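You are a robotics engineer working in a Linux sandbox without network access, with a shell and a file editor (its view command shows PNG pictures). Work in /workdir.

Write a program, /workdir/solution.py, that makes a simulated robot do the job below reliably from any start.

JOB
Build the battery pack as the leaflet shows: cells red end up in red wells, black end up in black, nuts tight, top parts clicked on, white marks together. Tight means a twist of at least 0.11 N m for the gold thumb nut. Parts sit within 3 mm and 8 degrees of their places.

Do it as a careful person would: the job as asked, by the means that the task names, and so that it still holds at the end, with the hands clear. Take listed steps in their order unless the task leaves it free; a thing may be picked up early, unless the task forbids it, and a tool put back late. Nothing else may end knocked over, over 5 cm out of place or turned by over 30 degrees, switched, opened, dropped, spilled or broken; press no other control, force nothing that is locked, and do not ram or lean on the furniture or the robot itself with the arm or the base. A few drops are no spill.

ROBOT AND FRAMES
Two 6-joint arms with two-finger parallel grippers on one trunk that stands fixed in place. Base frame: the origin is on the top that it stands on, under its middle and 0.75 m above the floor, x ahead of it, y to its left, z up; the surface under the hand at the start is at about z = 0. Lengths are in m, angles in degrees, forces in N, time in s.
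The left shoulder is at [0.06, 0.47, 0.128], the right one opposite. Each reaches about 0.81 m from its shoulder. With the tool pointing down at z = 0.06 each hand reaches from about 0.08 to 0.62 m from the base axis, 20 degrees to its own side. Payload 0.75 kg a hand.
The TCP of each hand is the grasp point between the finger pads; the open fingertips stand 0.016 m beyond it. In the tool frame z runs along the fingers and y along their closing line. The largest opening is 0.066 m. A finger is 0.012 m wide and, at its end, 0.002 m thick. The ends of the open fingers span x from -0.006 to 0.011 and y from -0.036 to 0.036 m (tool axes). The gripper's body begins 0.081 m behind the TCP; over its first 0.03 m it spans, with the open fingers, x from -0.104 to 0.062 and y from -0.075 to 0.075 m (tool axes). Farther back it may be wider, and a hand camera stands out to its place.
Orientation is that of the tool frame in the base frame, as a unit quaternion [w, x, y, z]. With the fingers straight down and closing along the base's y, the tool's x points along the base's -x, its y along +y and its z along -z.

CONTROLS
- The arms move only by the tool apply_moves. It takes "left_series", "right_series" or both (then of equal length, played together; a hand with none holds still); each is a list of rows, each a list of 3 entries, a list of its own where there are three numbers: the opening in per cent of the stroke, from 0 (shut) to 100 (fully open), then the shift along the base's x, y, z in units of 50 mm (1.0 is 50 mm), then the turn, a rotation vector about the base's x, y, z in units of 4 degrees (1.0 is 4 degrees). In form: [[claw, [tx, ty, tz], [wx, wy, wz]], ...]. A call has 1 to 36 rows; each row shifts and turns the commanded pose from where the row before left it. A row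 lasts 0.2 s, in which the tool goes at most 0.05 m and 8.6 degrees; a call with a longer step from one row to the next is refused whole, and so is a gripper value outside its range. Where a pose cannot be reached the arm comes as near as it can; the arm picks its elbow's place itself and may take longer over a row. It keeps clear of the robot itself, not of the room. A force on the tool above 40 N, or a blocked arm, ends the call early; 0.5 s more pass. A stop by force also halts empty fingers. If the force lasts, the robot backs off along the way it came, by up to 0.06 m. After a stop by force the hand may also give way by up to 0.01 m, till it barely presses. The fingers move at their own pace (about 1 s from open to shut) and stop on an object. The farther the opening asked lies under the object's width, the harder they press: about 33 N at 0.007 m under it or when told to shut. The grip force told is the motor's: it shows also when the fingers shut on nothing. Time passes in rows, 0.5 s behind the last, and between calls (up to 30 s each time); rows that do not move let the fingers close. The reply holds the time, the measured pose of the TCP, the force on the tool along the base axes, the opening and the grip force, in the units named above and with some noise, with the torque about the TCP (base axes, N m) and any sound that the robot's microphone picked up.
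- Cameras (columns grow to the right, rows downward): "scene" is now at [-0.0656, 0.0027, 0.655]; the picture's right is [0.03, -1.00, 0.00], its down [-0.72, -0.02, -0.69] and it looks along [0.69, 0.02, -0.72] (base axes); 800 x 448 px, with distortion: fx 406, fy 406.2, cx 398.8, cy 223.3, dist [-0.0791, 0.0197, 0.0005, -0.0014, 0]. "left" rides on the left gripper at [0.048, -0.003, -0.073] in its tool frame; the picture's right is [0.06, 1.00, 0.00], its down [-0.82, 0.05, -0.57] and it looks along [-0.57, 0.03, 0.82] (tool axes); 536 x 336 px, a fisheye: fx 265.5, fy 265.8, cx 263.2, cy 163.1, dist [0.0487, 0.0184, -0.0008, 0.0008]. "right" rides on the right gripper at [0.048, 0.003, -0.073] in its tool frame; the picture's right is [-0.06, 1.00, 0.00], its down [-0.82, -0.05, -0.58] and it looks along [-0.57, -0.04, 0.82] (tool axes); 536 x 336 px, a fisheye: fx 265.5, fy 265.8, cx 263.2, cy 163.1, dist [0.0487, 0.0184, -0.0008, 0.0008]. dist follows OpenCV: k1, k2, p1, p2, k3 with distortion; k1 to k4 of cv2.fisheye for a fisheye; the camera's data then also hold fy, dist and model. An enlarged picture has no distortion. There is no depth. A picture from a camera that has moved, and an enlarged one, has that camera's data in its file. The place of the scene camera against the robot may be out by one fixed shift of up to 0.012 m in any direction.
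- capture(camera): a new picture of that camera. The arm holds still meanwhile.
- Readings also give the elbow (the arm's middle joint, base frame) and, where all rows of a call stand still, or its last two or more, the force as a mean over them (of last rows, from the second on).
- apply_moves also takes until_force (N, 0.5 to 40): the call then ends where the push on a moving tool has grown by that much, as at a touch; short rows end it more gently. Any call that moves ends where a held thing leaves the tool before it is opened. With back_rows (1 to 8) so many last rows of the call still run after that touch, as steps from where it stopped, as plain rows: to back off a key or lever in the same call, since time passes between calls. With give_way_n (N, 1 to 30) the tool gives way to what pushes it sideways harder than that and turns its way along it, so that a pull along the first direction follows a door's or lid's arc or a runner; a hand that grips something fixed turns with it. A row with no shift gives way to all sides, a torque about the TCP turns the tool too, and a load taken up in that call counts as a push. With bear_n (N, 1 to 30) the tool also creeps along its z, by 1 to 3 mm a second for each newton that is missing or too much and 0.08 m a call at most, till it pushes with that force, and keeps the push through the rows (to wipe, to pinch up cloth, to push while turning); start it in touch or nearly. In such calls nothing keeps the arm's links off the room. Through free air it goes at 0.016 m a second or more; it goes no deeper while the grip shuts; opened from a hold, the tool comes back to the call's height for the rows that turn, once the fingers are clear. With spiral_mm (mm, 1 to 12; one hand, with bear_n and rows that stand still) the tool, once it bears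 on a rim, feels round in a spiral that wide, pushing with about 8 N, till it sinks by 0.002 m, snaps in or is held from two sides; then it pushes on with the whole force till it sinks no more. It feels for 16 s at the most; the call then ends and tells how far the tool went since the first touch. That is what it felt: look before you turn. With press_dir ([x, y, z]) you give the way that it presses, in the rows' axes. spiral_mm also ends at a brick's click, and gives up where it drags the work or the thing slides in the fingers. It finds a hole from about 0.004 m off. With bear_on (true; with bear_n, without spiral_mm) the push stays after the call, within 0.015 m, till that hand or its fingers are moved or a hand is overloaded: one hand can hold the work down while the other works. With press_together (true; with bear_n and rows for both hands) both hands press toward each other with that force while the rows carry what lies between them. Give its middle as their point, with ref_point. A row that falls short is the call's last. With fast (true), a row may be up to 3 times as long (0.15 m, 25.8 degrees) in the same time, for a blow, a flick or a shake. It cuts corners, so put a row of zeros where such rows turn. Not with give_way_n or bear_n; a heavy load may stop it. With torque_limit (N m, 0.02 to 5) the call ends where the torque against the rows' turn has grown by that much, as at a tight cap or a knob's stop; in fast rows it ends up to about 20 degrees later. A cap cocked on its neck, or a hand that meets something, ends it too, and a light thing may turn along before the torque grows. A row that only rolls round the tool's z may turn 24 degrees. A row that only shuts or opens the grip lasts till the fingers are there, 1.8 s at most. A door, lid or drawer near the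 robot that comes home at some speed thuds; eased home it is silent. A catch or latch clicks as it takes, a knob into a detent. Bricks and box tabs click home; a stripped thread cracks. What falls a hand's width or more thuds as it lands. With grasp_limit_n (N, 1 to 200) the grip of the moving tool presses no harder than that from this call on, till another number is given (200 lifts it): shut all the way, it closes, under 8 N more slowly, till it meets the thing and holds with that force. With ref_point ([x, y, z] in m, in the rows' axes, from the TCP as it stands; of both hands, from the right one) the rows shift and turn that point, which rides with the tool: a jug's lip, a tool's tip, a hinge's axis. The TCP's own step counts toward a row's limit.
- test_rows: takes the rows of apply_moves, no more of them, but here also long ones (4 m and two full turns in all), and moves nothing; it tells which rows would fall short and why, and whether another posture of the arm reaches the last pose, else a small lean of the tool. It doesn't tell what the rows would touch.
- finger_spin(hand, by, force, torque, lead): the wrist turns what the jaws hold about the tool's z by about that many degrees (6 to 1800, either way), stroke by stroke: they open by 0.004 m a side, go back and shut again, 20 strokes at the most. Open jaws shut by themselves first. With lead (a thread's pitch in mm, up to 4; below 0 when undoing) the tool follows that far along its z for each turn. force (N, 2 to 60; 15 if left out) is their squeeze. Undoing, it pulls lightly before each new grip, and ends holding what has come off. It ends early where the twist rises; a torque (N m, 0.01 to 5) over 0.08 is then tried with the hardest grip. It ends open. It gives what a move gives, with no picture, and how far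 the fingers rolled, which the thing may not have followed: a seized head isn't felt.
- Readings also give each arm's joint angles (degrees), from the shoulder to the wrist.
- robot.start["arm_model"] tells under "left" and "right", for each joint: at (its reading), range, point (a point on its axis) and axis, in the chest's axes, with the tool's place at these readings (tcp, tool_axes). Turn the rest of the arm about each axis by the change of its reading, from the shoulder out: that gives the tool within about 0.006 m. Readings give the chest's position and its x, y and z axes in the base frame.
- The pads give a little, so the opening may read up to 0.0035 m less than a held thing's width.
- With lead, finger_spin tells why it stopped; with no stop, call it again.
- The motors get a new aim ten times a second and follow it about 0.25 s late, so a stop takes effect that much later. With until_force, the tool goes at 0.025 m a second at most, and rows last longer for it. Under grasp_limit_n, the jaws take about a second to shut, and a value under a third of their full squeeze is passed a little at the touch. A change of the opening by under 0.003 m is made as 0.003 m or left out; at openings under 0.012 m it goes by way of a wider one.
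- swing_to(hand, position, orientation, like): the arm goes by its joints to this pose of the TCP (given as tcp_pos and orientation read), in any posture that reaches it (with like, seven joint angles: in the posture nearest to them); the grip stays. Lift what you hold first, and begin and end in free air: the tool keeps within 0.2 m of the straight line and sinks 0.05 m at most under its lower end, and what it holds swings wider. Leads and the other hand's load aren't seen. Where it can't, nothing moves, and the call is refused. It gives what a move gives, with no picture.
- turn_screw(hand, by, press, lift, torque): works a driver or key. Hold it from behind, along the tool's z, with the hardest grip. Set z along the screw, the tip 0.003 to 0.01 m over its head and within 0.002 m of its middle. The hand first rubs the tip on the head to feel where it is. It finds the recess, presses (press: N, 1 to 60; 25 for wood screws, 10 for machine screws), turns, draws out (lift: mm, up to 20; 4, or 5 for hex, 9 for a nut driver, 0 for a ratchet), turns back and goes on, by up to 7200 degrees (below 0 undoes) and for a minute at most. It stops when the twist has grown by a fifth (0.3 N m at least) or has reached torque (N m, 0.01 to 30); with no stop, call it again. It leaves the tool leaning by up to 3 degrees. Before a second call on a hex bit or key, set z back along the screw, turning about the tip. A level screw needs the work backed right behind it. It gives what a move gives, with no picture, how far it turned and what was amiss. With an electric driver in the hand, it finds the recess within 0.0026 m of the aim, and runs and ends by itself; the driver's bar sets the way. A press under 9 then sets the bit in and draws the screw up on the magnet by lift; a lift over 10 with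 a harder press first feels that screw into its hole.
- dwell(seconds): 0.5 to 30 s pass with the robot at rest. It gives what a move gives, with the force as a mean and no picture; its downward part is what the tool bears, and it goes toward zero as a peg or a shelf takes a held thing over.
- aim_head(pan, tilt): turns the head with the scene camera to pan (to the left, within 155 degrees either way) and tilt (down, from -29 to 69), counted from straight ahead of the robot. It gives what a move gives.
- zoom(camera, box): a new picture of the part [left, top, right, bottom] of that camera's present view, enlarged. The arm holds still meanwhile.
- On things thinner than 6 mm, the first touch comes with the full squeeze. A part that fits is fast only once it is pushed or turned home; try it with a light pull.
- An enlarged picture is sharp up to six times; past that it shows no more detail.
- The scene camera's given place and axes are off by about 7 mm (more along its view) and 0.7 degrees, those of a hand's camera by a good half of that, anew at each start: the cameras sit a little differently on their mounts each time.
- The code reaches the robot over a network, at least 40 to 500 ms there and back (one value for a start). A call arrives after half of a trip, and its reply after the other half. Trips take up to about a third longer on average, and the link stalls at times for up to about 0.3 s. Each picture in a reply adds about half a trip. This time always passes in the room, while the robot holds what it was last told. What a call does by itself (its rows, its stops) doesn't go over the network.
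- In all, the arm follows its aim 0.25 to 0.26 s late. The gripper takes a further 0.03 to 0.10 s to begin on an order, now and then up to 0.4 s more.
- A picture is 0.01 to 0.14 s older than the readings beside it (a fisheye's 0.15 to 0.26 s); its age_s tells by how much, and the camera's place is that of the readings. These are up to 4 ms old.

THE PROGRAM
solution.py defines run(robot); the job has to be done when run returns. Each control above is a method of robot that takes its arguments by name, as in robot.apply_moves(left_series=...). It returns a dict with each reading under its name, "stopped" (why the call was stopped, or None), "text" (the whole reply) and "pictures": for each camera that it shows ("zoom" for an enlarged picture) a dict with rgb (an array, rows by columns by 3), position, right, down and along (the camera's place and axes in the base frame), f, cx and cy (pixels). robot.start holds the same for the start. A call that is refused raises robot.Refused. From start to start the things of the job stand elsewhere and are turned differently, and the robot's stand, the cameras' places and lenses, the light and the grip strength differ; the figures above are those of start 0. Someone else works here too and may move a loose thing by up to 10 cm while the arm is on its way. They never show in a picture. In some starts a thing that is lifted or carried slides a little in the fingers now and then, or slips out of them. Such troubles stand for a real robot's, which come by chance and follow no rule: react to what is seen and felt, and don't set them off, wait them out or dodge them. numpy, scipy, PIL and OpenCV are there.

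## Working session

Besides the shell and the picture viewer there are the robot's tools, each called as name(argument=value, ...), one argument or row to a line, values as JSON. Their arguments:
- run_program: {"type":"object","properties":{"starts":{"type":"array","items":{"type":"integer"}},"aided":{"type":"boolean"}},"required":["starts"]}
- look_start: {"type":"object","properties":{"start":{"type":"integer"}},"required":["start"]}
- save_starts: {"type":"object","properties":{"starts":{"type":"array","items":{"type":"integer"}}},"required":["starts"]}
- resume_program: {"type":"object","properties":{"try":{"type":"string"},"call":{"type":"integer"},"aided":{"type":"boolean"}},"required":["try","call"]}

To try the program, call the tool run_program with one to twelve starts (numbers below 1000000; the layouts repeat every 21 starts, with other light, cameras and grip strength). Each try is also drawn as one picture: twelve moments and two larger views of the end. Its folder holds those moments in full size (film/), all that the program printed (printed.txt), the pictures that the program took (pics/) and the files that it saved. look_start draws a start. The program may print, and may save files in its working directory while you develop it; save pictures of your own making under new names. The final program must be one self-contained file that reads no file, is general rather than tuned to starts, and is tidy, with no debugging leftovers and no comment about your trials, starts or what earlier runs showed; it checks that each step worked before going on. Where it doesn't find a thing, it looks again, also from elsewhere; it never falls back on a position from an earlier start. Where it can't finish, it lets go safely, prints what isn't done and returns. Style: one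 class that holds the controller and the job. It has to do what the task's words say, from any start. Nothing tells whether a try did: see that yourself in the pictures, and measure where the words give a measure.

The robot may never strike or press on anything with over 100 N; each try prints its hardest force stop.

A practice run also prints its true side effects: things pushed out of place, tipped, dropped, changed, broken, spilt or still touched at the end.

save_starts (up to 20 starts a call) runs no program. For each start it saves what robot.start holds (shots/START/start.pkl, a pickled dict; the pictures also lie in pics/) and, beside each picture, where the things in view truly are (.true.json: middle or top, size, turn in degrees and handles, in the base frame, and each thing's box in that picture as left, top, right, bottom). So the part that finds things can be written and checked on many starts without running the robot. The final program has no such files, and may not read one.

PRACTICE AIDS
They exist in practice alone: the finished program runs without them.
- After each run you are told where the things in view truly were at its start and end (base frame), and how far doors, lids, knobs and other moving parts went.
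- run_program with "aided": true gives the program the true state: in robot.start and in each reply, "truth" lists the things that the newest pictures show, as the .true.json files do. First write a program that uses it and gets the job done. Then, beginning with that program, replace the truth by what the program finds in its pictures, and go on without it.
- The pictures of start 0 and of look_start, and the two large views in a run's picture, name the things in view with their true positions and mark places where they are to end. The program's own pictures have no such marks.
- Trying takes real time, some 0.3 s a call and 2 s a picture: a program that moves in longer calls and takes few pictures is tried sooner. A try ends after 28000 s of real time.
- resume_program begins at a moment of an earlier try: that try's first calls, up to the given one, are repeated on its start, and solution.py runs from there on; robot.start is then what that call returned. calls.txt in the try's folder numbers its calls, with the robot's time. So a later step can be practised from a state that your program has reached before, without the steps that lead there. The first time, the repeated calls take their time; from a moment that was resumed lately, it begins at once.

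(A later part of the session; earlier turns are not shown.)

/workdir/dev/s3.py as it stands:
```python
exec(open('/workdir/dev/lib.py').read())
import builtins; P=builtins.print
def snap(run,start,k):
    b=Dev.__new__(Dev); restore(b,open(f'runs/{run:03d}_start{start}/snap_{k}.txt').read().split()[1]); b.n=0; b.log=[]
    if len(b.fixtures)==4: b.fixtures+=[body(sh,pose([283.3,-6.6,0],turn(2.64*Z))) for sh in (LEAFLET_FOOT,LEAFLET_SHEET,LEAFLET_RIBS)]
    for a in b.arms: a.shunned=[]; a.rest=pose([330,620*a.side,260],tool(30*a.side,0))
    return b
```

```bash
cd /workdir && sed -n 1,240p src/45_handling.py
```

```text
    # ------------------------------------------------------------ planning

    def site(self, arm, part, holds, poses, play, lift=35):
        """All ways for an arm to hold a part at each of these poses, by pose, spin and grasp, with their costs.

        The jaws open by the play there, and the hand has to come from so far above; with no lift, it is in the air.
        """
        spun = np.array(poses)[:, None] @ part.kind.spins
        hands = spun[:, :, None] @ np.array([hold.T for hold in holds])
        cost = posture_cost(arm, hands, 27 if arm.held else 34) + [1 + hold.cost / 2 for hold in holds]
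        for T in arm.shunned:
            alike = ramp((hands[..., :3, :3] * T[:3, :3]).sum((-1, -2)), 2.5, 3)
            cost += 3 * alike * (norm(hands[..., :3, 3] - T[:3, 3], axis=-1) < 90)
        return Record(arm=arm, shape=part.shape, holds=holds, poses=spun, play=play, lift=lift, hands=hands,
                      cost=cost, least=cost.min(1), known=set(), obstacles=self.obstacles(without=part))

    def examine(self, site, index):
        """What the arm would touch or hide in one way to hold a part, as a cost."""
        arm, T = site.arm, site.hands[index]
        opening = min(site.holds[index[2]].span + site.play, FULL_OPENING)
        away = shifted(T, site.lift * Z) if site.lift else T @ pose(-40 * Z)
        if (cost := posture_cost(arm, away, 18 if arm.held else 24)) >= BLOCKED:
            return BLOCKED
        bodies = arm_bodies(arm.base, T, opening)
        if (near := crowding(bodies, site.obstacles)) >= BLOCKED:
            return BLOCKED
        if not arm.held:
            near += crowding(bodies[:5], obstacle_set([body(site.shape, site.poses[index[:2]])]))
        hidden = cast(bodies[2:], self.eye[:3, 3], unit(place(T, [TIP]) - self.eye[:3, 3]))[3][0] >= 0
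        return near + 2 * hidden + (cost + crowding(arm_bodies(arm.base, away, opening), site.obstacles)) / 4

    def cheapest(self, steps):
        """The cheapest route along some steps (see cheapest_chain); only what seems cheapest is examined."""
        def charge(site, index, cost):
            site.cost[index] += cost
            site.least[index[0]] = site.cost[index[0]].min(0)
            return cost

        best = Record(cost=BLOCKED / 5, stops=[])
        for count in range(3000 if all(steps) else 0):
            cost, stops = cheapest_chain(steps)
            if cost + count / 50 >= best.cost:
                break
            for site, index in sorted(stops, key=lambda stop: len(stop[0].poses)):
                if index not in site.known and cost < best.cost:
                    site.known.add(index)
                    cost += charge(site, index, self.examine(site, index) - 1)
            meeting = [arm_bodies(site.arm.base, site.hands[index], 40)[4:] for site, index in stops if not site.lift]
            if cost < best.cost and meeting and crowding(meeting[0], obstacle_set(meeting[1])) > 1:
                charge(*stops[2], 3)
            elif cost < best.cost:
                best = Record(cost=cost, stops=[
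                    Record(arm=site.arm, aloft=not site.lift, T=site.poses[index[:2]], spin=index[1],
                           hold=site.holds[index[2]]) for site, index in stops])
        return best

    def resting_poses(self, part, R):
        """Poses in which a part, lying as the rotation tells, could be laid down on free spots of the tray or mat."""
        others = [thing for thing in self.obstacles(without=part).bodies if not among(thing.shape, (TRAY, BENCH))]
        spots = [(x, y, self.floor(place(self.tray.T, [x, y, 0])) - TRAY_FLOOR)
                 for x in (-105, -70, -20, 40) for y in range(-540, 541, 40)]
        turns = [turn(yaw * Z) @ R for yaw in range(0, 360 // len(part.kind.spins) if abs(R[2, 2]) > 0.9 else 360, 15)]
        centre = part.shape.middle
        poses = np.array([self.tray.T @ pose(spot - (R @ centre) * [1, 1, 0] - (part.shape.points @ R[2]).min() * Z, R)
                          for spot in spots for R in turns])
        ground = place(poses, part.shape.probes) * [1, 1, 0] + (TRAY_FLOOR + 4) * Z
        return list(poses[gaps(ground, others + [body(TRAY_FITTINGS, self.tray.T)], 14).min(1) > 13])

    def makeshifts(self, arm, part):
        """Some grasps, askew or off centre if need be, by which an arm can take a part from where it lies."""
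        holds = []
        for hold, skew, aside, along in itertools.product(part.kind.grasps[::2], (0, 12, -12, 24, -24), (0, 5, -5), (0, 5, -5)):
            T = part.T @ hold.T
            T = about(place(T, TIP), skew * Z) @ shifted(T, along * np.cross(T[:3, 1], Z)) @ pose(aside * Y)
            holds.append(grasp(inverse(part.T) @ T, hold.width, hold.cost + (abs(skew) + abs(aside) + abs(along)) / 3, skew))
        site = self.site(arm, part, holds, [part.T], 14)
        order = np.argsort(site.cost + np.random.default_rng(0).uniform(0, 6, site.cost.shape), axis=None)[:1500]
        ways = (index for index in zip(*np.unravel_index(order, site.cost.shape)) if site.cost[index] < BLOCKED)
        return list(itertools.islice((holds[index[2]] for index in ways if self.examine(site, index) < 20), 30))

    def legs(self, part, arms, first, last, holds=None):
        """For each arm, the pair of sites between which it could carry a part; first and last give their poses and room."""
        legs = []
        for arm in arms:
            usable = holds(arm, part) if holds else part.kind.grasps
            for poses, *room in (first, last):
                if usable and len(poses) == 1:
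                    least = self.site(arm, part, usable, poses, *room).least[0]
                    usable = list(itertools.compress(usable, least < BLOCKED))
            if usable:
                legs.append([self.site(arm, part, usable, *end) for end in (first, last)])
        return legs

    def routes(self, part, seat):
        """Ever more roundabout routes to a seat: directly, from hand to hand, or by laying the part down on the way."""
        start, end = ([part.T], 14), ([seat], 7, part.kind.gates[0] + 28)
        yield [self.legs(part, self.arms, start, end)]
        if part.kind is CELL:
            aloft = [pose(point, turn(yaw * Z) @ ON_SIDE) @ pose(-CELL.shape.middle) for yaw in range(0, 360, 30)
                     for point in ([430, -130, 170], [430, 130, 170], [480, 0, 220])], 20, 0
            by_the_foot = [hold for hold in CELL.grasps if place(seat @ hold.T, TIP)[2] < WELL_FLOOR + CELL_LENGTH / 2]
            for giver in sorted(self.arms, key=lambda arm: norm(arm.base - middle(part))):
                yield [self.legs(part, [giver], start, aloft, lambda *_: by_the_foot),
                       self.legs(part, [self.other(giver)], aloft, end)]
        if poses := self.resting_poses(part, part.kind.rests[0]):
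            laid_down = poses, 14
            onward = self.legs(part, self.arms, laid_down, end)
            yield [self.legs(part, self.arms, start, laid_down), onward]
            away = self.legs(part, self.arms, start, laid_down, self.makeshifts)
            yield [away, onward]
            holds = part.kind.grasps[::len(part.kind.grasps) // 100 + 1]
            yield [away, self.legs(part, self.arms, laid_down, laid_down, lambda *_: holds), onward]

    def plan(self, parts, seat):
        """The best route by which one of some parts can get to a seat; roundabout ones are tried only as needed."""
        parts, found = sorted(parts, key=lambda part: norm(middle(part) - seat[:3, 3])), []
        for count, choices in enumerate(itertools.zip_longest(*[self.routes(part, seat) for part in parts], fillvalue=[[]])):
            for part, steps in zip(parts, choices):
                route = self.cheapest(steps)
                found += [Record(part=part, **vars(route))] if route.stops else []
                if len(found) > 1 and min(one.cost for one in found) < 22 + 8 * count:
                    break
            if found and min(one.cost for one in found) < 22 + 8 * count:
                break
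        if not found:
            raise RuntimeError('no way was found to bring a part to its place')
        return min(found, key=lambda one: one.cost)

    def way_for_held(self, arm, choices, lift=35):
        """The best pose for the held part as it truly lies in the fingers, from the first list of poses that has one."""
        hold = grasp(inverse(arm.grip), arm.width)
        for poses in filter(None, choices):
            if stops := self.cheapest([[[self.site(arm, arm.held, [hold], poses, 7, lift)] * 2]]).stops:
                return stops[0]
        raise RuntimeError(f'the {arm.name} hand cannot set the {arm.held.kind.name} down as it holds it')

    # ------------------------------------------------------------ handling

    def forget(self, part):
        self.parts = [one for one in self.parts if one is not part]

    def close_on(self, arm, part, hold):
        """Shuts the fingers on a part and checks by their opening that it is between them."""
        self.set_jaws(arm, 0)
        if not hold.width - 5 < arm.opening < hold.span + 2.5:
            self.set_jaws(arm, hold.span + 14)
            return False
        squared = arm.opening < (hold.width + hold.span) / 2 - 1
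        off_centre = place(inverse(arm.T) @ part.T @ hold.T, TIP)[1]
        part.T = about(place(arm.T, TIP), squared * hold.skew * Z) @ shifted(part.T, -off_centre * arm.T[:3, 1])
        arm.held, arm.width, arm.grip = part, hold.width if squared else hold.span, inverse(arm.T) @ part.T
        return True

    def rise(self, arm, height):
        self.glide(arm, shifted(true_pose(arm, arm.aim), height * Z), 6)
        self.trust(arm)

    def lift_off(self, arm):
        """Takes a hand up from its work; shut fingertips that lie lower than the cover are drawn back from its rim."""
        height = place(arm.T, TIP)[2]
        if height < COVER_SEAT and not (arm.claw or arm.held):
            self.rise(arm, 12)
            self.glide(arm, arm.T @ pose(-60 * Z), 8)
            self.trust(arm)
        elif height < 150:
            self.rise(arm, 35)

    def pick(self, part, stop):
        arm, hold = stop.arm, stop.hold
        part.T = stop.T
        rise = place(part.T, part.shape.points)[:, 2].max() - place(part.T @ hold.T, TIP)[2] + 14
        self.park(self.other(arm))
        self.travel(arm, shifted(part.T @ hold.T, rise * Z), hold.span + 14)
        for doubt in (3, 1):
            self.look(arm, part, doubt * np.array([1, 1, 0.8]), doubt, 1 + doubt)
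            if part.score < 0.28:
                self.forget(part)
                raise RuntimeError(f'the {part.kind.name} is no longer where it was')
            level(part)
            T = part.T @ hold.T
            self.settle(arm, shifted(T, (rise - 8) * Z), place(T, TIP) + rise * Z, [1, 1, 4, 1, 1, 1], 3)
        self.nudge(arm, T, place(T, TIP), [0.4, 0.4, 0.5, 0.5, 0.5, 0.5])
        self.settle(arm, T, place(T, TIP), [1, 1, 1, 1.2, 1.2, 1.2], 3)
        grasped = self.close_on(arm, part, hold)
        self.rise(arm, rise + 12)
        if not grasped:
            raise RuntimeError(f'the fingers missed the {part.kind.name}')

    def look_at_held(self, arm, doubt, *also):
        part = arm.held
        self.look(arm, part, doubt, 2.5 * doubt * min(1, 40 / part.shape.radius), 1.5 + doubt, also=also)
        if part.score < 0.15:
            raise RuntimeError(f'the {part.kind.name} has slipped')

    def let_go(self, arm, play=8):
        arm.held = None
        self.set_jaws(arm, arm.width + play)

    def hand_over(self, part, give, take):
        giver, taker = give.arm, take.arm
        self.travel(giver, give.T @ inverse(giver.grip))
        self.look_at_held(giver, 1.5)
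        hold = grasp(inverse(give.T) @ take.T @ take.hold.T, take.hold.width)
        self.travel(taker, part.T @ hold.T @ pose(-45 * Z), hold.width + 24)
        for back in (22, 0):
            self.look(taker, part, 1, 1, 4)
            giver.grip = inverse(giver.T) @ part.T
            T = part.T @ hold.T @ pose(-back * Z)
            self.glide(taker, T, 6)
            self.settle(taker, T, place(T, TIP), [0.8, 0.8, 0.8, 1.2, 1.2, 1.2], 4)
        if not self.close_on(taker, part, hold):
            raise RuntimeError('the second hand missed the cell')
        self.let_go(giver, 22)
        self.glide(giver, giver.T @ pose(-45 * Z), 8)
        self.park(giver)

    def lay_down(self, arm, *wishes):
        """Lays the held part on the tray: as wished, or else in any way that it can lie, or just as it is held."""
        part = arm.held
        anyhow = ([shifted(T, short * Z) for T in self.resting_poses(part, R)]
                  for short in (0, 4, 10) for R in part.kind.rests + [part.T[:3, :3]])
        T = self.way_for_held(arm, itertools.chain([wishes], anyhow)).T
        self.travel(arm, shifted(T, 25 * Z) @ inverse(arm.grip))
        self.look(arm, part, 1.5, 3)
        self.glide(arm, shifted(T, 8 * Z) @ inverse(arm.grip), 6)
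        self.settle(arm, shifted(T, 6 * Z) @ inverse(arm.grip), T[:3, 3], [3, 3, 2, 1, 1, 2], 2)
        self.glide(arm, shifted(T, -2 * Z) @ inverse(arm.grip), 3)
        self.let_go(arm, 12)
        part.T = T
        self.rise(arm, 30)
        self.look(arm, part, 3, 3, 5)

    def bear(self, arm, point, force):
        """Pushes straight down at a point, harder and harder up to a force or till a click, and eases off again."""
        aim, clicks, reached = arm.aim, self.clicks, 0
        for stage in np.linspace(0, force, int(np.ceil(force / 10)) + 1)[1:]:
            stopped = self.play(arm, [aim] * 4, 3, Record(point=point, forces=np.linspace(reached, stage, 5)[1:]))
            self.note('bear', arm)
            reached = 0 if stopped else stage
```

```bash
cd /workdir && sed -n 241,445p src/45_handling.py; cat src/50_job.py
```

```text
            if stopped or self.clicks > clicks:
                break
        self.drive(arm, [aim] * 4, 1, Record(point=point, forces=np.linspace(reached, 0, 5)[1:]))

    def insert(self, arm, target):
        """Lowers the held part into its seat past each of its gates, feeling for the way where it is stopped."""
        part, gates, clicks = arm.held, arm.held.kind.gates, self.clicks
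        spin = part.kind.spins[self.way_for_held(arm, [[self.seat(target)]], gates[0] + 28).spin]
        foot = part.shape.middle - np.sign(target.T[2, 2]) * (part.shape.high - part.shape.low)[2] / 2 * Z
        long = norm(part.shape.high[:2]) / 60
        turns = [0.7 / max(long, 1)] * 2 + [3 if len(part.kind.spins) > 2 else min(0.3 / long, 0.8)]

        def seat():
            return self.seat(target) @ spin

        def offset():
            return np.r_[place(part.T, foot) - place(seat(), foot), twist_between(seat(), part.T)[5]]

        def aim(height, lead=np.zeros(3)):
            T = shifted(about(seat()[:3, 3], lead[2] * Z) @ seat(), [*lead[:2], height])
            return T @ inverse(arm.grip), place(T, foot)

        def next_gate(margin):
            """Looks for the first gate that the part, with its higher end, has not passed by a margin."""
            self.look_at_held(arm, 0.6, seat())
            self.note('looked', arm, seat())
            heights = place(part.T, part.shape.points)[:, 2] - place(seat(), part.shape.points)[:, 2]
            ahead = [gate for gate in gates if max(heights.mean(), heights.max() - 1) > gate - margin]
            part.place = None if ahead == gates else target
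            return max(ahead, default=0)

        def feel(gate, attempt):
            lead = np.zeros(3)
            for k, depth in enumerate(LIGHT_FEEL if attempt % 2 else FIRM_FEEL):
                self.nudge(arm, *aim(gate - depth, lead), [0.15, 0.15, 1, *turns], 3)
                self.note('feel', arm, seat())
                if offset()[2] < gate - 2:
                    break
                bearing = 1.1 * k + 2.4 * attempt
                spot = (0.35 + 0.04 * attempt) * np.sqrt(k) * np.array([np.cos(bearing), np.sin(bearing), 0])
                lead = lead + np.clip(spot - offset()[[0, 1, 3]], -1.2, 1.2) * [1, 1, turns[2] < 3]
                lead = spot + np.clip(lead - spot, [-1.8, -1.8, -1], [1.8, 1.8, 1])
            self.trust(arm)

        self.travel(arm, aim(gates[0] + 28)[0])
        self.look_at_held(arm, 2, seat())
        gate, tried = gates[0], []
        while gate:
            if tried.count(gate) == 8:
                raise RuntimeError(f'the {part.kind.name} does not go into its place')
            tried.append(gate)
            self.glide(arm, aim(gate + 9)[0], 6)
            self.settle(arm, *aim(gate + 7), [0.8, 0.8, 2, *turns], 3)
            if next_gate(1.5) > gate:
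                gate = gates[0]
                continue
            self.settle(arm, *aim(gate + 3.5), [0.5, 0.5, 1.5, *turns], 3)
            feel(gate, tried.count(gate) - 1)
            gate = next_gate(0.5 if target.on else 1.5)
            if not gate and part.kind is not NUT:
                self.glide(arm, aim(-1)[0], 3)
                self.note('down', arm, seat())
                self.bear(arm, aim(0)[1], part.kind.push)
                self.note('pushed', arm, seat())
                gate = next_gate(2.2) if target.on and self.clicks == clicks else 0
        if part.kind is NUT:
            self.swing(arm, arm.T, middle(part), 0, self.free_arc(arm, arm.T, part, self.obstacles()), 3)
            self.drive(arm, [arm.aim], 0)
        clicked = bool(target.on) and self.clicks > clicks
        self.let_go(arm)
        part.T = seat() if clicked else part.T
        self.rise(arm, 35)
        self.confirm(arm, part, clicked or not (target.on or part.kind is NUT), 0.3 if clicked else 1)

    def touch(self, arms, part, point, turns, run_up):
        """Sets shut fingertips down on a point that goes with a part; returns the arm that suited best."""
        arm, T = self.best_pose(arms, [pose(point + 3 * Z, R) @ pose(-TIP + 5 * np.sign(R[2, 0].round(3)) * X)
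                                       for R in turns], 0)
        hand = inverse(part.T) @ T
        self.note('touch', arm, T)
        self.park(self.other(arm))
        self.travel(arm, shifted(T, 10 * Z) @ pose(-run_up * Z), 0)
        for height in (6, 1):
            self.look(arm, part, 0.4, 0.4)
            self.glide(arm, shifted(part.T @ hand, height * Z), 6)
            self.settle(arm, shifted(part.T @ hand, height * Z), point, [1, 1, 2, 2, 2, 2], 3)
        self.nudge(arm, shifted(part.T @ hand, -5 * Z), point, [0.4, 0.4, 1, 2, 2, 2], 3)
        return arm

    def press(self, part):
        """Presses a part home with shut fingertips."""
        above = middle(part) + 100 * Z
        top = above - cast([part], above, -Z[None])[0][0] * Z
        turns = [tool(azimuth, lean) for azimuth in range(0, 360, 15) for lean in range(-50, 51, 10)]
        arm = self.touch(self.arms, part, top, turns, 8)
        self.bear(arm, top, 2 * part.kind.push if part.kind.push < 15 else 30)
        self.rise(arm, 25)
        self.set_jaws(arm, 40)
        self.confirm(arm, part, True)

    # ------------------------------------------------------------ the nuts

    def free_arc(self, arm, T, nut, obstacles):
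        """By how many degrees a hand is free to go clockwise round a nut from a pose, with its elbow well bent."""
        last = joint_angles(arm.base, T)
        for degrees in np.arange(0, 166, SWING_STEP):
            hand = about(middle(nut), -degrees * Z) @ T
            q = joint_angles(arm.base, hand)
            if (np.abs(q - last).max() > 20 or q[2] - arm.errors[2] < 46 or posture_cost(arm, hand) > 3.6
                    or crowding(arm_bodies(arm.base, hand, NUT_OPENING), obstacles) > 6):
                return max(degrees - SWING_STEP, 0)
            last = q
        return degrees

    def longest_stroke(self, arm, nut):
        """The first pose and the arc of the longest stroke by which an arm can turn a nut."""
        obstacles, strokes = self.obstacles(arm, nut), []
        for hold in NUT.grasps:
            degrees = 0
            while degrees < 360 and hold.T[2, 2] < -0.55:
                T = nut.T @ hinge(2, -degrees) @ hold.T
                strokes.append((T, self.free_arc(arm, T, nut, obstacles)))
                degrees += strokes[-1][1] + SWING_STEP
        return max(strokes, key=lambda stroke: stroke[1] - 60 * stroke[0][2, 2] * (stroke[1] > 0))

    def swing(self, arm, T, axis, first, last, force=0, slide=0 * Z, **limits):
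        """Takes a hand round an upright axis between two clockwise angles from a pose, bearing down with a force."""
        shares = np.linspace(0, 1, int(np.ceil(abs(last - first) / SWING_STEP)) + 1)[1:]
        path = [reading_for(arm, shifted(about(axis, -(first + share * (last - first)) * Z) @ T, share * slide))
                for share in shares]
        return self.play(arm, path, 2, Record(point=axis, forces=np.full(len(path), force)), **limits)

    def pull_tight(self, arm, axis, arc):
        """Turns a held nut on in small steps till it resists firmly; returns the twist that it reached, in N m."""
        T, moments, twists = arm.T, [], []
        for degrees in np.arange(0, min(arc, 39) + 1, 3):
            stopped = self.swing(arm, T, axis, degrees - 3, degrees, 7)
            moments.append(arm.moment @ arm.T[:3, 2] / arm.T[2, 2])
            twists.append(np.mean(moments[-2:]) - moments[0])
            self.note('twist', arm, moments)
            if stopped or twists[-1] > 0.21:
                break
        return max(twists)

    def pin_down(self, arm, nut):
        """Sets fingertips on the corner of the holder that is far from a nut, to keep it from turning with the nut."""
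        corner = place(self.holder.T, [-38, -1.1 * nut.place.T[1, 3], WELL_FLOOR])
        turns = [tool(heading(corner - arm.base) + turned, lean) for turned in range(-45, 46, 15) for lean in (36, 44)]
        self.touch([arm], self.seated(COVER), corner, turns, 60)

    def tighten(self, nut):
        """Runs a nut down stroke by stroke while the other hand holds the pack, and pulls it tight once it resists.

        Each stroke also draws the nut a little toward where it stood, from which the strokes would make it creep.
        """
        def tie():
            nut.T = shifted(self.seat(nut.place), np.clip(self.miss(nut, nut.place)[1], -0.5, 6) * Z)

        def in_sight():
            tie()
            self.look(arm, nut, [0.05, 0.05, 0.6], 0.05, 4, 1.5)
            self.note('nut', nut, helper)
            return nut.score > 0.25

        tie()
        self.recover()
        arm, helper = self.arms[::int(np.sign(nut.place.T[1, 3]))]
        pinned = self.longest_stroke(arm, nut)[1] > 40 and self.attempt(self.pin_down, helper, nut)
        if not pinned:
            self.recover()
            self.survey()
            arm, helper = sorted(self.arms, key=lambda one: -self.longest_stroke(one, nut)[1])
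        tie()
        T, arc = self.longest_stroke(arm, nut)
        self.note('stroke', arm, T, arc)
        if not arc:
            raise RuntimeError('no hand can turn the nut')
        hand, home, resists, tight = shifted(T, -middle(nut)), middle(nut), False, False
        self.travel(arm, shifted(T, 22 * Z), NUT_OPENING)
        if in_sight():
            self.settle(arm, shifted(hand, middle(nut) + 12 * Z), middle(nut), [1.5, 1.5, 3, 1, 1, 2], 3)
        for _ in range(int(3600 / max(arc, 40))):
            if pinned:
                self.drive(helper, [helper.aim], 1, Record(point=place(helper.T, TIP), forces=[10]))
            if not in_sight():
                break
            axis, seen, low = middle(nut), nut.T, self.miss(nut, nut.place)[1] < 0.8
            self.settle(arm, shifted(hand, axis), axis, [0.7, 0.7, 1, 0.8, 0.8, 3], 4)
            if not self.close_on(arm, nut, grasp(inverse(seen) @ arm.T, NUT.grasps[0].width)):
                raise RuntimeError('the fingers missed the nut')
            start, slide = true_pose(arm, arm.aim), np.clip(0.3 * (home - axis), -1.5, 1.5) * [1, 1, 0]
            if resists and low:
                tight, resists = self.pull_tight(arm, axis, arc) > 0.16, False
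            else:
                resists = bool(self.swing(arm, start, axis, 0, arc, 3, slide, torque_limit=0.1 + 0.1 * resists))
            self.drive(arm, [arm.aim], 0)
            self.let_go(arm, NUT_OPENING - arm.width)
            self.trust(arm)
            nut.T = seen
            if tight:
                break
            self.swing(arm, shifted(hand, axis + 1.5 * Z), axis, -twist_between(start, arm.T)[5], 0)
        self.lift_off(arm)
        self.lift_off(helper)
        self.confirm(arm, nut, tight, 0.4 if tight else 1)

    # ------------------------------------------------------------ the job

    def seated(self, kind):
        return next((part for part in self.parts if part.place and part.kind is kind), None)

    def seat(self, target):
        return (self.seated(target.on) or self.holder).T @ target.T

    def occupant(self, target):
        return next((part for part in self.parts if part.place is target), None)

    def done(self, target):
        return any(part.place is target and part.fast for part in self.parts)

    def miss(self, part, target):
        """How far a part lies from a place: sideways, in height, and by its turn."""
        seat = self.seat(target)
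        shift = middle(part) - place(seat, part.shape.middle)
        if len(part.kind.spins) > 2:
            return norm(shift[:2]), shift[2], angle(part.T[:3, 2], seat[:3, 2])
        return norm(shift[:2]), shift[2], min(apart(part.T, seat @ spin)[1] for spin in part.kind.spins)

    def in_place(self, part):
        aside, high, turned = self.miss(part, part.place)
        return part.score > 0.3 and aside < 2.6 and turned < 7 and high < part.kind.gates[0] - 1

    def confirm(self, arm, part, driven_home, doubt=1):
        """Looks whether a part that was let go is in its place and all the way down.

        If it does not seem to be in its place, the head camera has another look with the arms out of its way.
        """
        left = part.T
        _, hand = self.look(arm, part, doubt * np.array([0.8, 0.8, 1.2]), 1.3 * doubt)
        self.note('miss', part, part.place)
        if not self.in_place(part):
            self.recover()
            part.T, views = left, [hand, self.head_view(surround(part, left))]
            fit([(view, part) for view in views], [freedom([part], middle(part), 0.8 * doubt, 1.3 * doubt)], 3)
            rate(views, part)
            self.note('miss', part, part.place)
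        if part.score < 0.25:
            self.forget(part)
        elif self.in_place(part):
            part.fast = driven_home and self.miss(part, part.place)[1] < 1.6
        else:
            part.place = None

    def bring(self, target):
        """Takes a loose part to a place, or one stage nearer to it."""
        if not self.loose(target.kind):
            self.hunt(target.kind)
        route = self.plan(self.loose(target.kind), self.seat(target))
        self.note('plan', route)
        first, *stages, last = route.stops
        self.pick(route.part, first)
        if stages and not stages[0].aloft:
            return self.lay_down(first.arm, stages[0].T)
        if stages:
            self.hand_over(route.part, *stages)
        self.insert(last.arm, target)

    def advance(self, target):
        """Brings a part to a place or makes it fast there; one that stays high is to be taken out again."""
        self.survey()
        part = self.occupant(target)
        if not part:
            return self.bring(target)
        (self.tighten if part.kind is NUT else self.press)(part)
        if part.place and self.miss(part, target)[1] > 3.5:
            part.place = None

    def recover(self):
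        """Frees both hands and takes them out of the way."""
        for arm in sorted(self.arms, key=lambda one: one.held is not None):
            if arm.held and arm.opening < arm.width - 5:
                self.forget(arm.held)
                self.let_go(arm, 14)
            if arm.held and arm.held.place:
                self.let_go(arm)
            self.lift_off(arm)
            if arm.held:
                self.find_pack(self.tiles()[0])
                self.lay_down(arm)
            self.park(arm)

    def attempt(self, step, *arguments):
        """Runs a step and tells whether it went without trouble."""
        try:
            step(*arguments)
        except (RuntimeError, ValueError, cv2.error, self.robot.Refused) as trouble:
            print(f'Trouble: {trouble}.')
            self.note('trouble', trouble)
            return False
        return True

    def clear_hands(self):
        """Frees the hands after trouble, and has them shun the poses at which it came."""
        for arm in self.arms:
            arm.shunned.append(arm.T)
        return any(self.attempt(self.recover) for _ in range(3))

    def persist(self, step, done, tries):
        """Repeats a step till it is done; after any trouble the hands are freed first."""
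        for _ in range(tries):
            if done() or not (self.attempt(step) or self.clear_hands()):
                break
        return done()

    def fill(self, target):
        for arm in self.arms:
            arm.shunned = []
        return self.persist(lambda: self.advance(target), lambda: self.done(target), 12)

    def abandon(self, arm):
        """Lowers what a hand still holds onto whatever lies under it, and lets go of it."""
        if part := arm.held:
            below = middle(part)[2] - cast(self.obstacles().bodies, middle(part), -Z[None])[0][0]
            self.attempt(self.rise, arm, max(below, 0) - place(part.T, part.shape.points)[:, 2].min())
        self.let_go(arm, 20)
        self.rise(arm, 60)

    def spread_arms(self):
        """Takes the arms out of the head camera's view, high above whatever stands on the bench."""
        for arm in self.arms:
            raised, goal = arm.read - 8 * np.eye(6)[1], joint_angles(arm.shoulder, arm.rest)
            self.drive(arm, [*np.linspace(arm.read, raised, 4)[1:], *np.linspace(raised, goal, 22)[1:]])
            self.trust(arm)

    def prepare(self):
        """Finds what stands on the bench and calibrates the arms; tells whether that worked."""
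        return (any(self.attempt(self.spread_arms) for _ in range(2))
                and any(self.attempt(self.find_fixtures, *gaze) for gaze in ((0, 52), (0, 47), (8, 56), (-8, 56)))
                and self.attempt(self.survey)
                and all(self.persist(lambda: self.calibrate(arm), lambda: arm.calibrated, 4) for arm in self.arms))

    def build(self):
        if self.prepare():
            all(self.fill(target) for target in PLACES)
            if not self.clear_hands():
                for arm in self.arms:
                    self.attempt(self.abandon, arm)
        left = [target.name for target in PLACES if not self.done(target)]
        print(f'Not done: {", ".join(left)}.' if left else 'The pack is built.')


def run(robot):
    PackBuilder(robot).build()
```

```bash
cd /workdir && cat dev/wrap.py; cat dev/v.sh; grep -n "bear\|pushed\|down\|looked" runs/027_start33/dev.txt | cut -c1-220 | tail -30
```

```text
import pickle, time, traceback
np.set_printoptions(precision=2, suppress=True, linewidth=200)
_out = []
import builtins
def print(*a):
    _out.append(' '.join(str(x) for x in a).replace('np.float64', '').replace('np.int64', ''))
    if _out[-1].startswith(('Trouble', 'Not done', 'The pack')): builtins.print(_out[-1][:110])
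def r2(x): return np.round(np.asarray(x, float), 2)
class Dev(PackBuilder):
    def __init__(s, robot):
        s.log = []; s.ready = []; s.n = 0; s.start = {k: v for k, v in robot.start.items()}
        global SNAP
        if robot.start['t'] < 5: SNAP = None
        if SNAP: s.robot = robot; restore(s, SNAP)
        else: super().__init__(robot)
    def call(s, control, **kw):
        pre = {a.name: dict(aim=a.aim.copy(), way=a.way.copy(), command=a.command.copy(), read=a.read.copy()) for a in s.arms}
        r = super().call(control, **kw); s.n += 1
        d = {k: v for k, v in r.items() if k != 'pictures'}
        d['pictures'] = {c: {k: v for k, v in p.items() if k != 'rgb'} for c, p in r.get('pictures', {}).items()}
        d.update(control=control, args=kw, pre=pre, who=[f.name for f in traceback.extract_stack()[-8:-1]], post={a.name: dict(read=a.read.copy(), T=a.T.copy()) for a in s.arms})
        s.log.append(d)
        if r.get('stopped'): print(s.n, 'STOPPED', r['stopped'])
        snd = [l for l in r.get('text', '').split('\n') if any(w in l for w in ('sound', 'heard', 'click', 'thud', 'crack', 'microphone', 'snap'))]
        if snd: print(s.n, 'SOUND', snd)
        return r
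    def learn(s, arm, free, view):
        m = arm.mount; q = free.step @ inverse(free.prior) @ free.step; super().learn(arm, free, view); s.last = free
        if q > 25: print(s.n, '  SURPRISE', round(q))
        if not s.parts or arm.name not in s.ready: print(s.n, '  cal', r2(free.step), r2(twist_between(m, arm.mount)))
    def look(s, arm, p, *more, **kw):
        b = p.T.copy(); g = arm.grip.copy() if arm.held else None; h = s.holder.T
        v = super().look(arm, p, *more, **kw)
        print(s.n, '  look', arm.name[0], r2(s.last.step), p.kind.name, round(p.score, 2), r2(twist_between(b if p is not arm.held else g, p.T if p is not arm.held else arm.grip)).tolist(), 'H', r2(agreement(v, *s.landmarks())), r2(twist_between(h, s.holder.T)[[0, 1, 5]]))
        return v
    def tiles(s):
        v = super().tiles()
        if s.parts: print(s.n, ' tiles H', r2(agreement(v, s.holder)), ' '.join(f"{p.kind.name[:3]}{'*' * bool(p.place)}:{a[0]:.2f}/{a[1]}" for p in s.parts for a in [agreement(v, p)]))
        return v
    def calibrate(s, arm):
        super().calibrate(arm); s.ready.append(arm.name); print(s.n, 'calib', arm.name, arm.errors[:9], 'mount', twist_between(arm.given_mount, arm.mount))
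    def note(s, what, *a):
        if what == 'plan':
            print(s.n, 'plan', round(a[0].cost, 1), [(t.arm.name, round(angle(-(t.T @ t.hold.T)[:3, 2], Z)), round(t.hold.width), joint_angles(t.arm.base, t.T @ t.hold.T).round().astype(int).tolist()) for t in a[0].stops]); return
        if what == 'mount': print(s.n, 'mount', r2(twist_between(a[0].given_mount, a[0].mount)), [r2(agreement([v], t)).tolist() for v, t in a[1]]); s.pairs = None; return
        if what == 'miss': print(s.n, '  miss', r2(s.miss(*a)), 'holder', r2(twist_between(s.tray.T, s.holder.T)[[0, 1, 5]])); return
        if what == 'trouble':
            if not isinstance(a[0], RuntimeError): print(traceback.format_exc()[-900:])
            return
        if what == 'twist': print(s.n, '    twist', round(a[1][-1] - a[1][0], 3), 'lag', r2(twist_between(true_pose(a[0], a[0].aim), a[0].T))); return
        if what == 'nut': print(s.n, '    nut', r2(s.miss(a[0], a[0].place)), 'holder', r2(twist_between(s.tray.T, s.holder.T)[[0, 1, 5]]), 'helper', r2(twist_between(true_pose(a[1], a[1].aim), a[1].T)[:3]), [e for e in s.log if a[1].name + '_wrist_force' in e][-1][a[1].name + '_wrist_force']); return
        if what == 'touch': print(s.n, 'touch', a[0].name, round(angle(-a[1][:3, 2], Z)), joint_angles(a[0].base, a[1]).round()); return
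        if what == 'stroke': print(s.n, 'stroke', a[0].name, round(angle(-a[1][:3, 2], Z)), a[2], joint_angles(a[0].base, a[1]).round()); return
        if what == 'bear': print(s.n, '    bear', r2(twist_between(true_pose(a[0], a[0].aim), a[0].T)), s.log[-1].get(a[0].name + '_mean force')); return
        arm, seat = a[:2]; part = a[2] if len(a) > 2 else arm.held
        h = (part.shape.high - part.shape.low)[2] / 2
        foot = part.shape.middle - h * Z * np.sign(seat[2, 2])
        last = [e for e in s.log if arm.name + '_wrist_force' in e][-1]
        print(s.n, '   ', what, place(part.T, foot) - place(seat, foot), twist_between(seat, part.T)[3:], 'F', last[arm.name + '_wrist_force'], 'open', round(arm.opening, 1))
    def fill(s, target):
        k = [i for i, p in enumerate(PLACES) if p is target][0]
        if k >= UPTO: return False
        if s.done(target): return True
        open(f'snap_{k}.txt', 'w').write(f'{s.n} ' + snapshot(s)); print(s.n, '=====', k, target.name, 'cpu', round(time.process_time()))
        return super().fill(target)
    def prepare(s):
        if SNAP:
            for a in s.arms: a.shunned = []
        return bool(SNAP) or super().prepare()
    def save(s):
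        pickle.dump(s.log, open('log.pkl', 'wb')); pickle.dump(s.start, open('start.pkl', 'wb'))
def run(robot):
    b = Dev(robot)
    try: b.build()
    except Exception: print(traceback.format_exc()[-1500:])
    finally: b.save(); print('calls', b.n, 'cpu', round(time.process_time())); open('dev.txt', 'w').write('\n'.join(_out) + '\n')

import io, base64, zlib
def _named():
    out = {}
    for k, v in globals().items():
        if isinstance(v, Record) and k.isupper():
            out[k] = v
            if hasattr(v, 'shape') and k != 'BASE': out[k + '.shape'] = v.shape
    for k, v in enumerate(FINGERTIPS + FINGER_ROOTS + [l for _, l in LINKS]): out['arm%d' % k] = v
    for k, v in enumerate(PLACES): out['place%d' % k] = v
    return out
def snapshot(s):
    ids = {id(v): k for k, v in _named().items()}; f = io.BytesIO()
    class P(pickle.Pickler):
        def persistent_id(_, o): return ids.get(id(o)) if isinstance(o, Record) else None
    d = {k: v for k, v in vars(s).items() if k not in ('robot', 'log', 'start', 'last')}
    d['lenses'] = {c: {**p, 'rgb': np.zeros(p['rgb'].shape[:2] + (0,))} for c, p in s.lenses.items()}
    P(f).dump(d); return base64.b64encode(zlib.compress(f.getvalue())).decode()
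def restore(s, text):
    names = _named()
    class U(pickle.Unpickler):
        def persistent_load(_, k): return names[k]
    vars(s).update(U(io.BytesIO(zlib.decompress(base64.b64decode(text)))).load())
SNAP, UPTO = None, 99
#!/bin/bash
# v.sh run_start from_place [to_place] [full]
f=/workdir/runs/$1/dev.txt
awk -v a="===== $2 " -v b="===== $((${3:-$2}+1)) " 'index($0,a){p=1} index($0,b){p=0} p' $f | cut -c1-${W:-170}
8:598     looked [-0.14  0.29 11.55] [ 0.23 -0.33  0.69] F [-4.1, 3.4, 0.9] open 20.5
13:603     looked [-0.47  0.45  5.76] [1.15 1.52 1.28] F [-5.4, 6.0, -1.1] open 20.5
66:809     looked [ 1.11 -0.43 15.21] [-0.65 -0.45 -0.22] F [-2.0, -2.5, 2.7] open 20.5
69:813     looked [ 0.78 -0.11  4.33] [ 0.09 -0.68 -1.96] F [1.2, 1.3, 4.7] open 20.5
132:1087     looked [0.14 0.88 9.82] [0.33 0.26 0.02] F [-7.1, -3.4, 0.0] open 23.9
142:1100     looked [0.12 0.23 2.01] [1.01 1.09 0.21] F [-8.3, -5.7, 0.7] open 23.9
143:1101     down [ 0.31 -0.92  1.29] [0.14 0.12 0.12] F [11.2, 4.5, 2.2] open 23.9
144:1102     bear [-0.15 -1.08  2.18  0.22  0.05  0.11] [9.92, 6.41, 9.32]
145:1103     bear [-0.34 -1.39  1.87  0.14  0.12  0.14] [9.74, 7.24, 18.58]
147:1104     bear [-0.94 -1.71  1.37  0.06 -0.08  0.42] [14.92, 13.09, 27.3]
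148:1105     pushed [-0.53 -1.54  0.31] [-0.11 -0.01  0.17] F [2.8, 1.3, -0.7] open 23.9
158:1136     looked [ 1.25  0.68 17.03] [1.08 0.09 0.71] F [-6.3, 13.1, -0.3] open 28.5
164:1145     looked [0.13 0.33 7.59] [2.07 0.37 2.24] F [0.7, -1.3, 5.3] open 28.5
165:1146     down [0.15 0.26 6.25] [-0.1  -0.65  0.31] F [3.3, -10.3, 4.8] open 28.5
166:1147     bear [ 0.15  0.57  6.49 -0.32 -0.28 -0.47] [1.23, -5.58, 13.67]
167:1148     bear [ 0.15  0.67  6.29 -0.42 -0.23 -0.53] [-2.51, 4.64, 21.01]
168:1149     bear [ 0.05  0.46  5.99 -0.25 -0.38 -0.57] [-1.08, -1.33, 33.26]
169:1150     pushed [-0.17  0.39  5.4 ] [-0.49 -0.14 -0.43] F [3.6, -4.0, 0.7] open 28.5
171:1152     looked [-0.06  0.77  4.83] [ 0.52 -0.08  0.25] F [3.6, -4.0, 0.7] open 28.5
178:1172     bear [-4.23  0.9   1.48  0.47  0.23 -0.29] [8.72, -9.44, 8.9]
179:1173     bear [-7.93  2.8  -0.32  0.84  0.95 -0.53] [1.67, -2.87, 14.99]
180:1174     bear [-9.42  3.   -0.41  1.18  1.2  -0.46] [8.94, -10.63, 28.4]
```

```bash
cd /workdir && for r in runs/025_start*/ runs/026*/; do awk '/FILL|fill|=====/{p=$0} /snap/{print FILENAME": "substr($0,1,150)}' $r/dev.txt | tail -4; done 2>/dev/null | head -50; cat dev/p3.py
```

```text
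runs/025_start23//dev.txt: 1022 SOUND ['heard: snap']
runs/025_start23//dev.txt: 1067 SOUND ['heard: snap']
runs/025_start23//dev.txt: 1129 SOUND ['heard: snap']
runs/025_start25//dev.txt: 1008 SOUND ['heard: snap']
runs/025_start25//dev.txt: 1193 SOUND ['heard: snap']
runs/025_start25//dev.txt: 1258 SOUND ['heard: snap']
runs/025_start27//dev.txt: 1048 SOUND ['heard: snap']
runs/025_start27//dev.txt: 1090 SOUND ['heard: snap']
runs/025_start31//dev.txt: 1007 SOUND ['heard: snap']
runs/025_start31//dev.txt: 1072 SOUND ['heard: snap']
runs/025_start31//dev.txt: 1112 SOUND ['heard: snap']
runs/025_start34//dev.txt: 1285 SOUND ['heard: snap']
runs/026_start33//dev.txt: 1218 SOUND ['heard: snap']
runs/026_start33//dev.txt: 1263 SOUND ['heard: snap']
runs/026_start33//dev.txt: 1303 SOUND ['heard: snap']
# offline planning on real snapshots, optionally with things moved
exec(open('/workdir/dev/s3.py').read())
import os
SN={0:(23,21),1:(23,22),**{k:(24,k) for k in (6,7,8,10,11,12,13,14,15,16,17,18)}}
SN.update({int(d.split('start')[1])%21:(25,int(d.split('start')[1])) for d in glob.glob('runs/025_*')})
def world(k):
    b=snap(*SN[k],0)
    for a in b.arms: a.held=None; b.follow(a,pose([330,620*a.side,260],tool(30*a.side,0)))
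    return b
def show(r): return f"{r.cost:.0f}"+''.join(f" {x.arm.name[0]}{angle(-(x.T@x.hold.T)[:3,2],Z):.0f}/{x.hold.width:.0f}" for x in r.stops)
def simulate(b,verbose=True):
    out=[]
    for tg in PLACES:
        t=time.time(); seat=b.seat(tg); parts=sorted(b.loose(tg.kind),key=lambda p:norm(middle(p)-seat[:3,3]))
        if not parts: out.append(f'none {tg.kind.name}'); continue
        try: r=b.plan(parts,seat); p=r.part
        except RuntimeError: r=Record(cost=1000,stops=[]); p=parts[0]
        if r.cost>25 or (len(r.stops)>2 and tg.kind is not CELL) or time.time()-t>10: out.append(f'{tg.kind.name[:5]} [{show(r)}] {time.time()-t:.0f}s')
        p.T=seat; p.place=tg; p.fast=True
        if tg.kind is NUT:
            arm,helper=b.arms[::int(np.sign(tg.T[1,3]))]; free=b.longest_stroke(arm,p)[1]; t=time.time()
            def touch(arms,part,point,turns,ru):
                a,T=b.best_pose(arms,[pose(point+3*Z,R)@pose(-TIP+5*np.sign(R[2,0].round(3))*X) for R in turns],0); a.opening=0
                b.follow(a,tool_pose(a.shoulder,reading_for(a,T))); out.append(f'pin {angle(-T[:3,2],Z):.0f} q3={a.read[2]:.0f} c={crowding(a.bodies,b.obstacles()):.1f}')
            b.touch=touch; b.drive=lambda *a:None
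            try: b.pin_down(helper,p)
            except RuntimeError as e: out.append(str(e))
            T,arc=b.longest_stroke(arm,p); out.append(f'arc {arm.name[0]}{arc:.0f}/{free:.0f} lean {angle(-T[:3,2],Z):.0f} {time.time()-t:.0f}s')
            b.follow(helper,helper.rest)
    return out
if __name__=='__main__':
    for k in map(int,sys.argv[1:]):
        b=world(k); P(k,round(b.holder.T[0,3]),round(b.fixtures[4].T[1,3]),' | '.join(simulate(b)),flush=True)
```

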